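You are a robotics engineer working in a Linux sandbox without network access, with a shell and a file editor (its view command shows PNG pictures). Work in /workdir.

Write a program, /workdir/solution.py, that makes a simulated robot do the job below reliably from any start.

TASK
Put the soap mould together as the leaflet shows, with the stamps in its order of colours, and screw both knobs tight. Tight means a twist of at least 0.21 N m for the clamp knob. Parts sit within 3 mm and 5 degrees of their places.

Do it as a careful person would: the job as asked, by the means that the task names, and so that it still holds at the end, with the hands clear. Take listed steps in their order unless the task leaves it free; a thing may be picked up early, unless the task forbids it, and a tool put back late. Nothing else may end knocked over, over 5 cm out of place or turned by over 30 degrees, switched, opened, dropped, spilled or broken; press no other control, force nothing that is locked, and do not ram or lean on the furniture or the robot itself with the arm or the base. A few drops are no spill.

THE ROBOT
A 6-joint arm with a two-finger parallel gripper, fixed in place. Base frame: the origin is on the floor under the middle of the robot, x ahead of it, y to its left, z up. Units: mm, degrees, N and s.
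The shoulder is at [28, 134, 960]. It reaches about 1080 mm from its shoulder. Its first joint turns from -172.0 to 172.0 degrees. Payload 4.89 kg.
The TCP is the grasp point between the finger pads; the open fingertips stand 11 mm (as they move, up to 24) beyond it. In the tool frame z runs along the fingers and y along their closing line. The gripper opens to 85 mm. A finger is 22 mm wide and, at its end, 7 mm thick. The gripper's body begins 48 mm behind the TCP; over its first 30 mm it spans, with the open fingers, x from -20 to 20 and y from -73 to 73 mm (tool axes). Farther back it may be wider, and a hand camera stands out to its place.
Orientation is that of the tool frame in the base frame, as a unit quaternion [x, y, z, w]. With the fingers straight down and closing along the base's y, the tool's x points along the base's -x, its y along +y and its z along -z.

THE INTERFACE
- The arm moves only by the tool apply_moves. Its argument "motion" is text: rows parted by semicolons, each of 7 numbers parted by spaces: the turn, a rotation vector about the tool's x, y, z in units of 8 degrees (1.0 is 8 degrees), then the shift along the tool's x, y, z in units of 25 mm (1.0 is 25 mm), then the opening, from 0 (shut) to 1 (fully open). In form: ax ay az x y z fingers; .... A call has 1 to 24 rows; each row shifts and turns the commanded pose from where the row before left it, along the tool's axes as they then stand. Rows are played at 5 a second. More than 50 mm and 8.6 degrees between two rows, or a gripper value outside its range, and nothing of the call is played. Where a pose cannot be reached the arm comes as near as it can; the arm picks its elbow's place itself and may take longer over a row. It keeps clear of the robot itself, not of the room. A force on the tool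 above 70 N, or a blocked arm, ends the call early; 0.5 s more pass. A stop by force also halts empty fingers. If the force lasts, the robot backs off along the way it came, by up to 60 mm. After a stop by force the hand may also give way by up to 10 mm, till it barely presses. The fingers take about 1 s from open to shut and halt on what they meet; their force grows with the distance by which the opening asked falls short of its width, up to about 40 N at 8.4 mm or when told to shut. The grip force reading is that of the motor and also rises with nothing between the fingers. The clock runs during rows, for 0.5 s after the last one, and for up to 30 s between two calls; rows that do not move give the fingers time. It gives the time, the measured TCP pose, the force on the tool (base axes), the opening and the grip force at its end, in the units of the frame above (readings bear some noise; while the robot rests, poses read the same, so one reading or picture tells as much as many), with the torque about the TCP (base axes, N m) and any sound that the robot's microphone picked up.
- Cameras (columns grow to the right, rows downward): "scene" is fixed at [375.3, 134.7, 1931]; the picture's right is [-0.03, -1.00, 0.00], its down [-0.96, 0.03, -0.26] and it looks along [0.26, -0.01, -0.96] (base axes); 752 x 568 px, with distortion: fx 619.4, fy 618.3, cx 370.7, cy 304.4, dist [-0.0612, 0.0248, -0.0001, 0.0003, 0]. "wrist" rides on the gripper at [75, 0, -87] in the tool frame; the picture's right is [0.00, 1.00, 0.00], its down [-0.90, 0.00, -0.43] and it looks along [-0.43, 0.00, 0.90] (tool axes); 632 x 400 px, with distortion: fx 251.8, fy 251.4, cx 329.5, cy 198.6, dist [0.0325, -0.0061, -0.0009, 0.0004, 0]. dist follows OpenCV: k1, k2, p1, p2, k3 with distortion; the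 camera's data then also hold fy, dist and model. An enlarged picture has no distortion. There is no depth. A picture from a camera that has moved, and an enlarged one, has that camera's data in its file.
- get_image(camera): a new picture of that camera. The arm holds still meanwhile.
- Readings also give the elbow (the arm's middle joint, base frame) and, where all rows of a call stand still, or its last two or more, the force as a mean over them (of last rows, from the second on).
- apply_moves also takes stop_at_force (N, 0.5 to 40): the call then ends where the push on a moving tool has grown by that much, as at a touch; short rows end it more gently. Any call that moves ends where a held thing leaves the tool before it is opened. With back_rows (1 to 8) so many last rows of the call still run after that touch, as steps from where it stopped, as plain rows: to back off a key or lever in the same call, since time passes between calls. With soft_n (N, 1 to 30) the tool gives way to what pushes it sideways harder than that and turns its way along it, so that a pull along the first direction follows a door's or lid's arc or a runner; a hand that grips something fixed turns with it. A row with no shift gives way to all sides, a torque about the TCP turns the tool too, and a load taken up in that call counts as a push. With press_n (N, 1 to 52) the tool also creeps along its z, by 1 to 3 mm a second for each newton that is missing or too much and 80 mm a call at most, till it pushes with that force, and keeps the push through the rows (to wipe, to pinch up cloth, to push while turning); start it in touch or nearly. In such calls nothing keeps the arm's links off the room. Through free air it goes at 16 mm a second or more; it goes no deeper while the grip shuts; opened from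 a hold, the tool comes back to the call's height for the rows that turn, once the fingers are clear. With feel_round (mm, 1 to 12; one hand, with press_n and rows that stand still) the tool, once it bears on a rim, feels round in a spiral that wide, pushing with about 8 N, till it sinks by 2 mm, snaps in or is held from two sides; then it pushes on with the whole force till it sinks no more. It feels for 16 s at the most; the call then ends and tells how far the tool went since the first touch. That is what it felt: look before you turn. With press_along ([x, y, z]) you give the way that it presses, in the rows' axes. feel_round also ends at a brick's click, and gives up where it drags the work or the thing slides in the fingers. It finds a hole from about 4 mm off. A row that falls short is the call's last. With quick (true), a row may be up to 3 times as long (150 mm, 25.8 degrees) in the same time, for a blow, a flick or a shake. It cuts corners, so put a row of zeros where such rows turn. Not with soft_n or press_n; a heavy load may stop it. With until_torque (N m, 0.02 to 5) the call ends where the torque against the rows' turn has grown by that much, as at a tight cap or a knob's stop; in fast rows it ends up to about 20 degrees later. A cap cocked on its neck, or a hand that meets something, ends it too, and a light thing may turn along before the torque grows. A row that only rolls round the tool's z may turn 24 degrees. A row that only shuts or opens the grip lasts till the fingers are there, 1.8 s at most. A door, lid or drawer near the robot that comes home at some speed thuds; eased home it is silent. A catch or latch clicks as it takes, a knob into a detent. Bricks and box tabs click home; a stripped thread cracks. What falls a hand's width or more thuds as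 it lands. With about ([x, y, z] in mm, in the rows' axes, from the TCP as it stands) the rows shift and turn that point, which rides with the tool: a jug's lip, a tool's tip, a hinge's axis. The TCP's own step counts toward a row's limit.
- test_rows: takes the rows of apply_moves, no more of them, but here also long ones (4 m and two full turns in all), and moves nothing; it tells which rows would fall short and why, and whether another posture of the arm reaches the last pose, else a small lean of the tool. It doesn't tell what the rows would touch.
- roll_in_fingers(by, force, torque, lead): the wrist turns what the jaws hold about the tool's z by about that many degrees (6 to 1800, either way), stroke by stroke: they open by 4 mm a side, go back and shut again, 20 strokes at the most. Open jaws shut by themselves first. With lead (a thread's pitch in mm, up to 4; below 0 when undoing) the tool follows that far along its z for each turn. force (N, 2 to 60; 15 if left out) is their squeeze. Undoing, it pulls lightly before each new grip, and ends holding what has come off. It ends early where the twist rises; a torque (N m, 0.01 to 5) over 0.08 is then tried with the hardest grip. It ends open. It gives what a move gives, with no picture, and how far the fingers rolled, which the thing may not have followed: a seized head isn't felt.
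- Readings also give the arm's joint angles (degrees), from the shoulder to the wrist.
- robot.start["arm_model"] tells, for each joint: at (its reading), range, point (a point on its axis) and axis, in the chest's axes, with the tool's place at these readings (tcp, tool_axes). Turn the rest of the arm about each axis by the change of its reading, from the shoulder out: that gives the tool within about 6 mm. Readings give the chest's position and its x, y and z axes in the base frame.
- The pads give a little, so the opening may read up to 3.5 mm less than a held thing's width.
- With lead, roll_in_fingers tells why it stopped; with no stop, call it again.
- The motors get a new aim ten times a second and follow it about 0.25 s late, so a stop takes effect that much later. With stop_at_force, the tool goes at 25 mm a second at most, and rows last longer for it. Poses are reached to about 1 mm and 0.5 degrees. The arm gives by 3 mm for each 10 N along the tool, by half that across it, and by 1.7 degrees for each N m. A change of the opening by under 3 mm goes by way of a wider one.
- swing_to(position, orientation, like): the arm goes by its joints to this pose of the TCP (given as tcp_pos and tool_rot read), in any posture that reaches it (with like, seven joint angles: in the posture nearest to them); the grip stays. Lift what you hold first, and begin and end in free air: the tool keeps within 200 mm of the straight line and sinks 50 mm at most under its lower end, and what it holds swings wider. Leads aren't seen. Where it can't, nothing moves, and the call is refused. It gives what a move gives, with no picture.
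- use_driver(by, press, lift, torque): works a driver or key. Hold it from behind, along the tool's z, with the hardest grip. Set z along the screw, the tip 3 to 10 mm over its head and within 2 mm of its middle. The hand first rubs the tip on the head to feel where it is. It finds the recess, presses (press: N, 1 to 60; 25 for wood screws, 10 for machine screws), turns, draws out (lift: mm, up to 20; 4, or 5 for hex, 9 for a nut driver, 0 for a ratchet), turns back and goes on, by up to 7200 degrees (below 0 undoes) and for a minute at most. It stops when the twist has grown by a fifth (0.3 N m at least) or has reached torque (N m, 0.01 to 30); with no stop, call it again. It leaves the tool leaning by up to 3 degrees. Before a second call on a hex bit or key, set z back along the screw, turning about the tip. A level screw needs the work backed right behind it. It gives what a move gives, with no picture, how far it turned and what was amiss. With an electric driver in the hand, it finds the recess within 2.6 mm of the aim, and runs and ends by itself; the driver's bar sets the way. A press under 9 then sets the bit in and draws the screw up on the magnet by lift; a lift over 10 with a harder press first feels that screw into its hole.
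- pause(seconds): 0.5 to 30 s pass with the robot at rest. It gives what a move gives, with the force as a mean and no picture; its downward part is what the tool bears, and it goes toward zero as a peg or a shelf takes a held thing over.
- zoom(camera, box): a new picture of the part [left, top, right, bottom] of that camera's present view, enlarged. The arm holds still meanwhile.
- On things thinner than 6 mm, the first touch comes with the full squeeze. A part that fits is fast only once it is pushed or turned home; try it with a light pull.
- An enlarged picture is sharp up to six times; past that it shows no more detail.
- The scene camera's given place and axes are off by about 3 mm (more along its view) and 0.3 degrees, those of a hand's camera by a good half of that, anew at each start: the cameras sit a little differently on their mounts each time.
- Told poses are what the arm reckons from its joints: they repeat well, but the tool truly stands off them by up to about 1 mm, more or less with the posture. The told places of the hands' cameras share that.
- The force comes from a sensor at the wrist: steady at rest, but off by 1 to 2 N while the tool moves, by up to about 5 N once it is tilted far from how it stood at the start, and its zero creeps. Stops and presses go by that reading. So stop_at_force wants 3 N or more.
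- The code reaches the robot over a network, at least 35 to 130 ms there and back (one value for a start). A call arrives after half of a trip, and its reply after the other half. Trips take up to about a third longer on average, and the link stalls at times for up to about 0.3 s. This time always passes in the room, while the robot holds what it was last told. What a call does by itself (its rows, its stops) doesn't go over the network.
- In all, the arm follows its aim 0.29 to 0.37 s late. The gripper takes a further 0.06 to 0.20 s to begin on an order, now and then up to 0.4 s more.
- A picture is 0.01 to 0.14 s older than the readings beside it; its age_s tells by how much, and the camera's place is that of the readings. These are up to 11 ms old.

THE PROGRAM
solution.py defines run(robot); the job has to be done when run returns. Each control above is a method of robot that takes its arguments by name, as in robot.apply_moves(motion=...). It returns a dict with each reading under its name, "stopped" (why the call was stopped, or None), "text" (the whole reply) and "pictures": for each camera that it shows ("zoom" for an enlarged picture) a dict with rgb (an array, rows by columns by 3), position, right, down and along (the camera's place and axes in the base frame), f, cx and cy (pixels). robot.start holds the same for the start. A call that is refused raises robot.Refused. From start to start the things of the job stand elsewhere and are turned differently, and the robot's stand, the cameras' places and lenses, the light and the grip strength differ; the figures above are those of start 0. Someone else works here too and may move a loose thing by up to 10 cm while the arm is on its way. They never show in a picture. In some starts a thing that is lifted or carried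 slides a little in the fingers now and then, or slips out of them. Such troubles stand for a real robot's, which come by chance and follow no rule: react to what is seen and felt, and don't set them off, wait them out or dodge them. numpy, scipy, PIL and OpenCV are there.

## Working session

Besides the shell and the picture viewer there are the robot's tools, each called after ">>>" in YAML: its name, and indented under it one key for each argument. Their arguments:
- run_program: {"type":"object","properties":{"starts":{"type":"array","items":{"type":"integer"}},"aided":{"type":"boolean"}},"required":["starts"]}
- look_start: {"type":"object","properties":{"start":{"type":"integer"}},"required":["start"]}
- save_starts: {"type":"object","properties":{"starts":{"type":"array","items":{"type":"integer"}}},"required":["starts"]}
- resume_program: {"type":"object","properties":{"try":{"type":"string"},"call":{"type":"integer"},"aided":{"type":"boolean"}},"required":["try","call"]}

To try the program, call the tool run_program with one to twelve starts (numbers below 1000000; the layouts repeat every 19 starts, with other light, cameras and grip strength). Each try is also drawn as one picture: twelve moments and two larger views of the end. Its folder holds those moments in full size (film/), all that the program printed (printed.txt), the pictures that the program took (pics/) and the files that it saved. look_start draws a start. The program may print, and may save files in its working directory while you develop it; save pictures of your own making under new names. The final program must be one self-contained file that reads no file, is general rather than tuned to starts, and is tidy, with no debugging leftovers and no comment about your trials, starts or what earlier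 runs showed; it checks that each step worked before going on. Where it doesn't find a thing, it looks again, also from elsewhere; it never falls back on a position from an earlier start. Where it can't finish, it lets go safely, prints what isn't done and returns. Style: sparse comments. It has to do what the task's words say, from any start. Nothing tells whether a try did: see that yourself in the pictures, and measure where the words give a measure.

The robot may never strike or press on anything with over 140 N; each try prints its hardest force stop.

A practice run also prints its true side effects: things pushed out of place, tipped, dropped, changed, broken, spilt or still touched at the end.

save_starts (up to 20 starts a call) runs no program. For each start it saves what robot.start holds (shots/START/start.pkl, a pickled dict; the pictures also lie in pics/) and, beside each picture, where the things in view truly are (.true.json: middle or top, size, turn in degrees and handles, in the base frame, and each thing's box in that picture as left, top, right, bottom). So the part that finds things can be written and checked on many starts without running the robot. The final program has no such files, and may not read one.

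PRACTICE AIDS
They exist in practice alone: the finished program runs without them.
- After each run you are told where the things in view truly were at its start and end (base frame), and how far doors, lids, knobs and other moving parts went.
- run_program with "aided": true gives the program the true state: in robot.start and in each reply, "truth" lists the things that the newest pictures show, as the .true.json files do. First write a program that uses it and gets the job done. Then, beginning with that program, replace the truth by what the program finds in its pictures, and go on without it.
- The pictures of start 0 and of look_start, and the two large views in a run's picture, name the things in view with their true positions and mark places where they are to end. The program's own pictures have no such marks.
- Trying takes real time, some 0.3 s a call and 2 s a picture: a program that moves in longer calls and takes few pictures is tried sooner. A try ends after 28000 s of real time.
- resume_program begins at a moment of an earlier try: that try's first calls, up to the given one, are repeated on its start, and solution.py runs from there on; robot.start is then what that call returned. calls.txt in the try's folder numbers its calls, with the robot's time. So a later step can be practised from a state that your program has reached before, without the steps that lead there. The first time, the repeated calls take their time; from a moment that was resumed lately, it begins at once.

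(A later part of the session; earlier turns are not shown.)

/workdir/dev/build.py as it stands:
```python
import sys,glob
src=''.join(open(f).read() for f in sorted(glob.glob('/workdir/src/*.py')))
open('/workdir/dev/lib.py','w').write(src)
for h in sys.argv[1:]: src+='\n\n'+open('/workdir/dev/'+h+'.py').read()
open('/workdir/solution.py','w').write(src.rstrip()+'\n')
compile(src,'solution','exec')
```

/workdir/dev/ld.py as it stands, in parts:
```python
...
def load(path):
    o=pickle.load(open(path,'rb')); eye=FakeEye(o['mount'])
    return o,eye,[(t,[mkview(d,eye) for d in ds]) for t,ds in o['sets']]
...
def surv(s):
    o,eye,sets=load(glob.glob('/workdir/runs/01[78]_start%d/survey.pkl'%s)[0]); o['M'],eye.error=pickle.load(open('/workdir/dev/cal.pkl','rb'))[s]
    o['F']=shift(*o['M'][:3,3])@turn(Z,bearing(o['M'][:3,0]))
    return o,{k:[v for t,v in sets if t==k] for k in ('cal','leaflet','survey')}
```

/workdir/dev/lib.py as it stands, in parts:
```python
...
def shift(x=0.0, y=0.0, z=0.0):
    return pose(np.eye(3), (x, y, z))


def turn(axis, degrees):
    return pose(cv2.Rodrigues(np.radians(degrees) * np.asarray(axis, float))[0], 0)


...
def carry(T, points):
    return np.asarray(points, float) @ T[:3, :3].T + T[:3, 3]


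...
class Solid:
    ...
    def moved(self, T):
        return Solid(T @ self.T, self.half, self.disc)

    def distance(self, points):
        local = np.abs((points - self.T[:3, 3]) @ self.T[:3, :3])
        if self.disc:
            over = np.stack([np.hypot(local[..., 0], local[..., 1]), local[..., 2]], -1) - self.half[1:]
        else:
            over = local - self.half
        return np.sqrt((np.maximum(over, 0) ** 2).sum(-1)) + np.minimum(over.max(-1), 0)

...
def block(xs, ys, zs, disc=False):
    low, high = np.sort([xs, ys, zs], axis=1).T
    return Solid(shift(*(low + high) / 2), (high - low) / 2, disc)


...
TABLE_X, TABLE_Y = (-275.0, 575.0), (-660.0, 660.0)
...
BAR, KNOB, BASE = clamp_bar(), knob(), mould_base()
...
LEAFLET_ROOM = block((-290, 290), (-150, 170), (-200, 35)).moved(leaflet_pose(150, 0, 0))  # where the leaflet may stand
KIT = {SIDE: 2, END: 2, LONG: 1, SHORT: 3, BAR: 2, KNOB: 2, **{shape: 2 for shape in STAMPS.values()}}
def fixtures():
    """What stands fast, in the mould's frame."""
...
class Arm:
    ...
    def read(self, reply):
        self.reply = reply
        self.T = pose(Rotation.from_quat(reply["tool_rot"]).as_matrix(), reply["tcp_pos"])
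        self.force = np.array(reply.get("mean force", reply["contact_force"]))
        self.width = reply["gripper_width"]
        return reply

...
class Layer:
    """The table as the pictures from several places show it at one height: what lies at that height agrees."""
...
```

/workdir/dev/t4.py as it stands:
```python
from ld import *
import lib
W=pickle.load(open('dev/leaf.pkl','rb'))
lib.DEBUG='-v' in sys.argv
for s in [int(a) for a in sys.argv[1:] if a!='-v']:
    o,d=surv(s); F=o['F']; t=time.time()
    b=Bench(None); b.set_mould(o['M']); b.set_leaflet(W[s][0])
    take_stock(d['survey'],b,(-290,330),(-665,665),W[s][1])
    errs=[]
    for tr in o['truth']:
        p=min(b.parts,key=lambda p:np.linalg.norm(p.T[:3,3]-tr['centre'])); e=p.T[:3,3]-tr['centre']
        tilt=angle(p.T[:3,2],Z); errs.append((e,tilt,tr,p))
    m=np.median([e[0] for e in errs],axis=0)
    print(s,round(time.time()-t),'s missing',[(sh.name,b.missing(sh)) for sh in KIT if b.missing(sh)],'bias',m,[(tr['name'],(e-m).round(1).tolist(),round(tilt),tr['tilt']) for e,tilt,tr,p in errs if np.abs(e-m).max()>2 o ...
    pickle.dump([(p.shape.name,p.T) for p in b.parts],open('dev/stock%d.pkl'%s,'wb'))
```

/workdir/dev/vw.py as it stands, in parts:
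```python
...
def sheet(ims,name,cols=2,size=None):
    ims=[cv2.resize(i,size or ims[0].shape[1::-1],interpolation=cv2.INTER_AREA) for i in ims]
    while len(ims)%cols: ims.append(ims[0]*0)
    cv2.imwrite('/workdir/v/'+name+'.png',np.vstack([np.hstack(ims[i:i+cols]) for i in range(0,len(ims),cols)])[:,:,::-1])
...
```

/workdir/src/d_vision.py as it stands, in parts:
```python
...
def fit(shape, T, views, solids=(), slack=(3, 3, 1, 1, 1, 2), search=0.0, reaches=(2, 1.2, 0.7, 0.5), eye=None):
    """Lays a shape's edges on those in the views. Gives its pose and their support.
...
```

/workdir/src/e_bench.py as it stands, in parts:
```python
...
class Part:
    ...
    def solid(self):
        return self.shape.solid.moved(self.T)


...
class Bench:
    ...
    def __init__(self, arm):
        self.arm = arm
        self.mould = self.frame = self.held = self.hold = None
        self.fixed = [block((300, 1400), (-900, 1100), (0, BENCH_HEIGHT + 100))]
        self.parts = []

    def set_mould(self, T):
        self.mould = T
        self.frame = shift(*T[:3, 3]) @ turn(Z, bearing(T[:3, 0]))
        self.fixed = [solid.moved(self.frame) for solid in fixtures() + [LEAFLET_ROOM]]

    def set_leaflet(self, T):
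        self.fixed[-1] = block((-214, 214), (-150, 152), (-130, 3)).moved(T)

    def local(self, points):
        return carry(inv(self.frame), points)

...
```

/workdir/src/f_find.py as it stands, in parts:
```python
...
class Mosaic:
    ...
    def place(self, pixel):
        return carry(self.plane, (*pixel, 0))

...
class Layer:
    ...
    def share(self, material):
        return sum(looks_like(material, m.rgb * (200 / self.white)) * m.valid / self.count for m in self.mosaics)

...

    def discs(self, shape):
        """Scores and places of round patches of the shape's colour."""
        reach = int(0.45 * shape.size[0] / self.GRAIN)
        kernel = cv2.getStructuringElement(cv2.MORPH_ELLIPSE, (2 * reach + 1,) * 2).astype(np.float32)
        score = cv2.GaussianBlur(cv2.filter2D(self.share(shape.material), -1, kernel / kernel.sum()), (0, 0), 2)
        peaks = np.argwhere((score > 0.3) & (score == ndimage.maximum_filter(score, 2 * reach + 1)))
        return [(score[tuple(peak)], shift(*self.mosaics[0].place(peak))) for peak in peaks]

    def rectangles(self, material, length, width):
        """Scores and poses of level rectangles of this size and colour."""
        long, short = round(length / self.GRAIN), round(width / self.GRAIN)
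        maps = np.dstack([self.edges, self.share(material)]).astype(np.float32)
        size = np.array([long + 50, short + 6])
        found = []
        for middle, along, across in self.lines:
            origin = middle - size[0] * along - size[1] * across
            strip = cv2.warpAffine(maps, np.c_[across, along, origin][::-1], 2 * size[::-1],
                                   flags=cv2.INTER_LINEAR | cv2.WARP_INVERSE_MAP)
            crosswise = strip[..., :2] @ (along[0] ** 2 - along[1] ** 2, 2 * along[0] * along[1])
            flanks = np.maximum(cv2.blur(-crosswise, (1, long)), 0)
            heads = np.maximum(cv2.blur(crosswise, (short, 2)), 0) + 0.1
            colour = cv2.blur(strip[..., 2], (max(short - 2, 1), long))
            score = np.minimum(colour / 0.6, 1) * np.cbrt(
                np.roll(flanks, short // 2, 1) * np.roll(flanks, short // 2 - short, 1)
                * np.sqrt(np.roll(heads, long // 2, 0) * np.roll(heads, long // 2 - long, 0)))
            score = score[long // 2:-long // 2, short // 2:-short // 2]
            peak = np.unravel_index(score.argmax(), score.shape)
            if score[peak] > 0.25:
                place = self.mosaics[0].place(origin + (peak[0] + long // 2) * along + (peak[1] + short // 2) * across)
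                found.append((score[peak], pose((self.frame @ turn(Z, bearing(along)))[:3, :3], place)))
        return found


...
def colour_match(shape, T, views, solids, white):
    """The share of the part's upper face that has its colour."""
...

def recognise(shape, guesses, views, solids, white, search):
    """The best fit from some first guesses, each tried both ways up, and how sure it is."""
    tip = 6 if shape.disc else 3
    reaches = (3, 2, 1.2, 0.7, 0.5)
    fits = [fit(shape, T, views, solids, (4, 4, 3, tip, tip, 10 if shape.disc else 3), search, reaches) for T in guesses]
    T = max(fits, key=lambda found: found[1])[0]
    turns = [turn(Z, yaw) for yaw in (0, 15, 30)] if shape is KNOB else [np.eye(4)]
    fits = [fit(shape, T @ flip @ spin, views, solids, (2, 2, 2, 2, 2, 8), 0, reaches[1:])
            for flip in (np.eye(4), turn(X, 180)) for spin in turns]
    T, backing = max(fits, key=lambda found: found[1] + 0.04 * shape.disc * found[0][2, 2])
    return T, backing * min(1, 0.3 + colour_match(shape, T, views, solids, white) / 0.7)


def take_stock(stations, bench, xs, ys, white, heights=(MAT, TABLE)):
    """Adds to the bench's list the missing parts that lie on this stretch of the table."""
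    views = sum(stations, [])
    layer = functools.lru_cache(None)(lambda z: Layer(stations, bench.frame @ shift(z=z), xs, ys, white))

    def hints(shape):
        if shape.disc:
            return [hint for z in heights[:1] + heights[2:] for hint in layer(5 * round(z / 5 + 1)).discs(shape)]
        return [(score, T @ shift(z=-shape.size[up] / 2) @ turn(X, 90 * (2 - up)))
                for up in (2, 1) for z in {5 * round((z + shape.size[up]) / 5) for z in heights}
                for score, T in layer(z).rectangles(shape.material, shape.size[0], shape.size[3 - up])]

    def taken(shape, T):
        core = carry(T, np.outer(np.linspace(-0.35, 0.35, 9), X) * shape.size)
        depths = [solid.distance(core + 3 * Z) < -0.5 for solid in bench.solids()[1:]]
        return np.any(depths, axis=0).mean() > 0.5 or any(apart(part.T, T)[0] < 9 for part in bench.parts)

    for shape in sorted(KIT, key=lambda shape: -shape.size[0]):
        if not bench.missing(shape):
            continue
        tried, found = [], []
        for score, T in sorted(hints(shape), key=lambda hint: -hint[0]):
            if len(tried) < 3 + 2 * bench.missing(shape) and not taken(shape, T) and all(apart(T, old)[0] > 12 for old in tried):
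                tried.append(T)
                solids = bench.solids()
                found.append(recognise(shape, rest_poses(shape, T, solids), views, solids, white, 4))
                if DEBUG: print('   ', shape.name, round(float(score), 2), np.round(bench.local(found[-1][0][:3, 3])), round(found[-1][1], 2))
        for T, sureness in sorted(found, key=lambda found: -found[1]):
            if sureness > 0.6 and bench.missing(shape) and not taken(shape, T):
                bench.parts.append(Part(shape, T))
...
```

View /workdir/v/a.png

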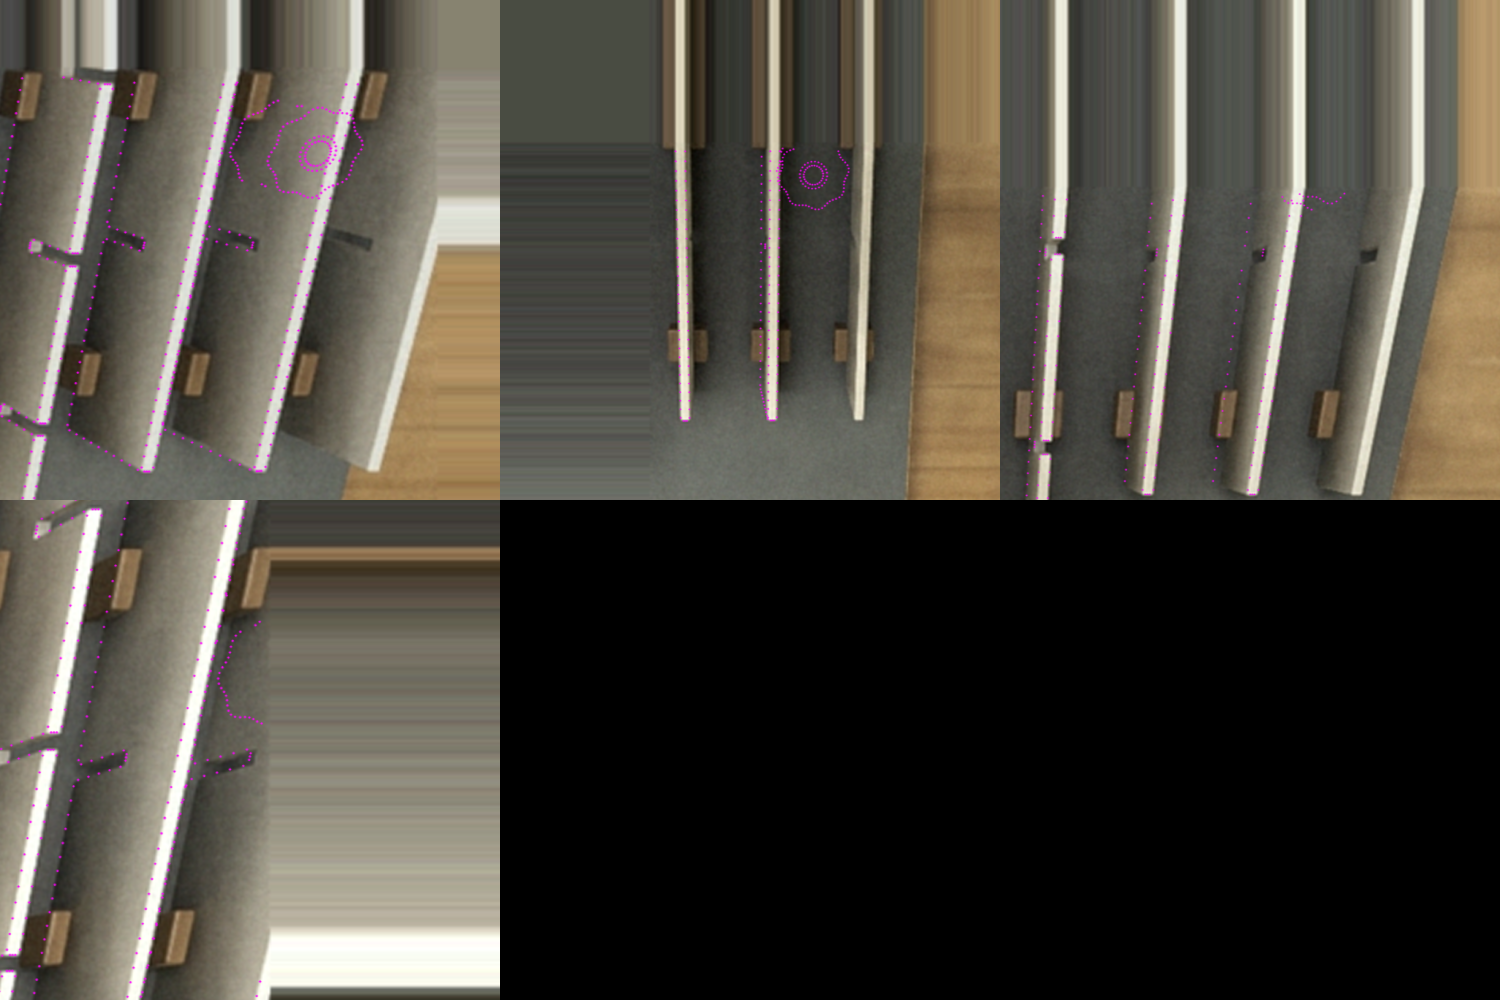

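```bash
cd /workdir; python - <<'E'
p='/workdir/src/f_find.py'; s=open(p).read()
a=s.index('    def discs(self'); b=s.index('    def rectangles(')
s=s[:a]+'''    def discs(self, shape):
        """Scores and places of round patches of the shape's colour."""
        radius = np.hypot(*np.mgrid[-20:21, -20:21]) * self.GRAIN / (shape.size[0] / 2)
        core, rim = (radius > 0.4) & (radius < 0.9), (radius > 1.3) & (radius < 1.7)
        score = cv2.filter2D(self.share(shape.material), -1, core / core.sum() - rim / rim.sum())
        peaks = np.argwhere((score > 0.25) & (score == ndimage.maximum_filter(score, 21)))
        return [(score[tuple(peak)], shift(*self.mosaics[0].place(peak))) for peak in peaks]

'''+s[b:]
a=s.index('def recognise('); b=s.index('def take_stock(')
s=s[:a]+'''def recognise(shape, guesses, views, solids, white, search):
    """The best fit from some first guesses, tried both ways up, and how sure it is."""
    def attempt(T, slack, radius, reaches):
        T, backing = fit(shape, T, views, solids, slack, radius, reaches)
        return T, backing * min(1, 0.3 + colour_match(shape, T, views, solids, white) / 0.8)

    tip, spin = (6, 10) if shape.disc else (3, 3)
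    T, _ = max((attempt(T, (4, 4, 3, tip, tip, spin), radius, reaches) for T in guesses
                for radius, reaches in ((0, (1.8, 1.2, 0.7)), (search, (3, 2, 1.2, 0.7)))), key=lambda found: found[1])
    spins = [turn(Z, yaw) for yaw in ((0, 15, 30) if shape is KNOB else (0,))]
    return max((attempt(T @ flip @ spin, (2, 2, 2, 2, 2, 8), 0, (1.5, 1, 0.7, 0.5))
                for flip in (np.eye(4), turn(X, 180)) for spin in spins),
               key=lambda found: found[1] + 0.04 * shape.disc * found[0][2, 2])


'''+s[b:]
a=s.index('    def taken(shape, T):'); b=s.index('    for shape in sorted(KIT')
s=s[:a]+'''    def taken(shape, T):
        core = carry(T, np.outer(np.linspace(-0.3, 0.3, 9), X) * shape.size)
        inside = [part.solid.distance(core) < shape.size.min() / 2 for part in bench.parts]
        inside += [bench.leaflet.distance(core) < 6, BASE.solid.distance(bench.local(core)) < 0]
        return np.any(inside, axis=0).mean() > 0.5 or abs(bench.local(T[:3, 3])[1]) > TABLE_Y[1] - 5

'''+s[b:]
s=s.replace("sureness > 0.6 and","sureness > 0.68 and")
open(p,'w').write(s)
p='/workdir/src/e_bench.py'; s=open(p).read()
s=s.replace("""        self.fixed = [solid.moved(self.frame) for solid in fixtures() + [LEAFLET_ROOM]]

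    def set_leaflet(self, T):
        self.fixed[-1] = block((-214, 214), (-150, 152), (-130, 3)).moved(T)
""","""        self.fixed = [solid.moved(self.frame) for solid in fixtures()]
        self.fixed.append(self.leaflet or LEAFLET_ROOM.moved(self.frame))

    def set_leaflet(self, T):
        self.fixed[-1] = self.leaflet = block((-214, 214), (-155, 152), (-130, 3)).moved(T)
""").replace("self.mould = self.frame = self.held","self.mould = self.frame = self.leaflet = self.held")
open(p,'w').write(s)
E
python dev/build.py; (./py dev/t4.py -v 19 20 21 22 23 24 25 26 27 28 > /tmp/a.txt &  ./py dev/t4.py -v 29 30 31 32 33 34 35 36 37 > /tmp/b.txt; wait); cat /tmp/a.txt /tmp/b.txt | grep -v "^ " | cut -c1-300
```

```text
19 48 s missing [] bias [-2.33  3.03  0.  ] [('short divider', [-0.3, -0.1, -2.9], 0, 0), ('short divider', [0.1, 0.5, -4.7], 0, 0), ('star stamp', [0.7, 1.7, 3.7], 2, 0)]
20 43 s missing [] bias [ 0.07  0.12 -0.62] [('mould side', [-1.1, -0.0, 0.3], 3, 0)]
21 43 s missing [] bias [-1.6   0.45 -0.61] [('flower stamp', [-0.6, -0.1, -2.6], 1, 0)]
22 43 s missing [] bias [-1.13  0.48 -0.57] [('short divider', [-0.5, 0.4, -4.1], 0, 0)]
23 42 s missing [] bias [-0.3  -1.12  0.26] []
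24 41 s missing [('knob', 1)] bias [0.73 0.11 0.94] [('short divider', [0.1, -1.4, -0.8], 4, 0)]
25 41 s missing [] bias [ 0.7   0.67 -1.78] []
26 42 s missing [] bias [ 2.51 -0.53 -0.3 ] []
27 42 s missing [] bias [-1.45 -1.34  0.98] [('short divider', [0.4, -1.9, -0.5], 4, 0), ('star stamp', [-0.1, 0.6, 1.0], 3, 0), ('ring stamp', [0.0, 1.2, 3.3], 2, 0)]
28 38 s missing [] bias [0.5  1.85 1.64] [('pearl stamp', [-0.2, 0.1, 2.9], 1, 0)]
29 47 s missing [] bias [ 0.37 -0.8  -0.78] [('short divider', [0.3, 0.4, -4.9], 1, 0), ('short divider', [0.2, 0.0, -4.6], 0, 0)]
30 43 s missing [('knob', 1)] bias [ 1.87  0.7  -0.12] [('short divider', [0.0, -1.2, -0.5], 3, 0), ('short divider', [0.2, 0.2, -4.8], 0, 0), ('star stamp', [-0.0, 0.5, 3.4], 2, 0), ('pearl stamp', [-0.2, -0.4, 0.4], 3, 0)]
31 39 s missing [] bias [-0.8   1.8  -2.08] [('mould side', [-0.1, 1.2, -2.6], 179, 0), ('star stamp', [-0.0, -0.5, -2.1], 2, 0)]
32 35 s missing [] bias [-1.25 -0.68  0.  ] []
33 48 s missing [] bias [-0.52 -0.2   1.27] [('short divider', [1.3, 1.9, -2.6], 2, 0), ('ring stamp', [-1.0, 1.5, 3.9], 9, 0)]
34 40 s missing [] bias [ 1.89  1.33 -1.44] [('short divider', [0.1, -1.4, -0.4], 4, 0)]
35 45 s missing [] bias [ 0.47 -1.42 -1.09] [('mould end', [-0.1, 2.6, -2.5], 1, 0)]
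36 45 s missing [] bias [ 2.44 -1.04  0.15] []
37 41 s missing [('knob', 1)] bias [ 0.22 -1.1  -0.31] [('mould side', [0.2, 1.4, -2.8], 179, 0)]
```

```bash
cd /workdir; cat /tmp/a.txt /tmp/b.txt | grep -E "knob|missing" | cut -c1-50 | awk '/^ /{l=l $0 " |"; next}{gsub(/ +knob/,"",l); print $1, l; l=""}' | cut -c1-200
cat > dev/t7.py <<'E'
from ld import *
W=pickle.load(open('dev/leaf.pkl','rb')); ims=[]
for s in (24,30,37):
    o,d=surv(s); F=o['F']
    L=Layer(d['survey'],F@shift(z=-15),(-290,330),(-665,665),W[s][1])
    im=sum(m.rgb*m.valid[...,None] for m in L.mosaics)/L.count[...,None]
    ims+=[np.clip(im,0,255).astype(np.uint8)[::-1,::-1],np.dstack([(L.share('black')*255).astype(np.uint8)[::-1,::-1]]*3)]
vw.sheet(ims,'a',2,(750,350))
E
./py dev/t7.py
```

```text
19  0.7 [  54. -294.   -9.] 0.86 | 0.59 [ -73. -199.   -8.] 0.76 | 0.25 [-89. 401. -15.] 0.5 |
20  0.9 [-138. -511.  -17.] 0.92 | 0.56 [-155. -365.  -11.] 0.86 | 0.32 [-291. -159.  -15.] 0.43 | 0.31 [-93. 403. -15.] 0.62 | 0.28 [ 25. 656. -18.] 0.37 | 0.26 [-54. 656. -18.] 0.38 | 0.26 [-102.  6
21  0.87 [-110. -483.  -16.] 0.94 | 0.85 [-252. -297.  -13.] 0.89 | 0.34 [-91. 404. -16.] 0.49 |
22  0.77 [ 127. -245.  -16.] 0.7 | 0.62 [  55. -230.   -8.] 0.86 | 0.28 [-109.  262.  -14.] 0.28 |
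23  0.86 [-210. -463.  -13.] 0.81 | 0.55 [-167. -334.  -10.] 0.83 | 0.3 [-94. 406. -15.] 0.47 | 0.27 [-119.  654.  -15.] 0.25 | 0.27 [-72. 655. -15.] 0.25 |
24  0.96 [-194. -526.  -20.] 0.94 | 0.54 [-206. -372.  -17.] 0.65 | 0.29 [-105.  261.  -16.] 0.27 | 0.25 [-11. 262. -13.] 0.25 |
25  0.72 [-185. -437.   -8.] 0.89 | 0.66 [-137. -200.   -9.] 0.84 | 0.26 [-87. 407. -16.] 0.61 |
26  0.83 [  50. -513.  -18.] 0.86 | 0.52 [-211. -374.   -9.] 0.92 | 0.3 [-92. 408. -16.] 0.42 | 0.29 [-122.  372.  -14.] 0.51 | 0.26 [-125.  324.  -13.] 0.5 | 0.26 [-109.  654.  -16.] 0.2 | 0.26 [-81.
27  0.92 [-113. -500.  -17.] 0.93 | 0.56 [-229. -420.   -8.] 0.82 | 0.36 [-89. 402. -17.] 0.61 | 0.33 [-257.  655.  -15.] 0.32 | 0.28 [-122.  411.  -16.] 0.64 | 0.27 [-57. 656. -18.] 0.48 | 0.26 [-77.
28  0.62 [-120. -449.   -9.] 0.96 | 0.58 [-180. -331.  -11.] 0.88 | 0.3 [-92. 402. -17.] 0.62 | 0.26 [-85. 655. -18.] 0.36 | 0.26 [-25. 653. -15.] 0.39 | 0.26 [ 76. 654. -15.] 0.27 | 0.26 [-65. 655. -
29  0.94 [ -91. -574.  -20.] 0.94 | 0.87 [  67. -484.  -18.] 0.93 | 0.43 [-290. -335.  -16.] 0.29 |
30  0.86 [-250. -135.  -13.] 0.75 | 0.52 [-136. -151.   -8.] 0.56 | 0.26 [-90. 400. -15.] 0.65 | 0.25 [-290.  177.  -16.] 0.14 |
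31  0.95 [-157. -505.  -14.] 0.94 | 0.63 [-209. -207.   -8.] 0.82 |
32  0.95 [-149. -525.  -17.] 0.93 | 0.59 [-124. -280.   -8.] 0.85 | 0.28 [160. 653. -15.] 0.29 | 0.27 [-168.  311.  -16.] 0.65 | 0.27 [271. 655. -16.] 0.35 | 0.26 [322. 654. -15.] 0.32 | 0.26 [187. 65
33  0.93 [-243. -465.  -12.] 0.74 | 0.54 [ -88. -354.  -11.] 0.76 | 0.38 [-122.  412.  -15.] 0.47 | 0.35 [-92. 327. -15.] 0.46 | 0.32 [-215.  654.  -15.] 0.26 | 0.31 [-122.  370.  -13.] 0.49 | 0.3 [-9
34  0.61 [-171. -230.   -8.] 0.85 | 0.44 [-259. -373.  -17.] 0.81 | 0.25 [-289.  174.  -15.] 0.3 |
35  0.49 [-192. -440.   -8.] 0.93 | 0.37 [-272. -358.  -17.] 0.84 | 0.26 [-91. 400. -18.] 0.54 | 0.25 [-289.  134.  -15.] 0.16 |
36  0.5 [-155. -443.   -9.] 0.92 | 0.43 [-260. -100.  -18.] 0.81 | 0.29 [-65. 655. -17.] 0.33 | 0.26 [-160.  655.  -15.] 0.31 | 0.26 [-112.  655.  -18.] 0.34 | 0.26 [306. 653. -16.] 0.41 |
37  0.57 [-210. -339.  -11.] 0.83 | 0.51 [ -82. -217.   -9.] 0.63 |
```

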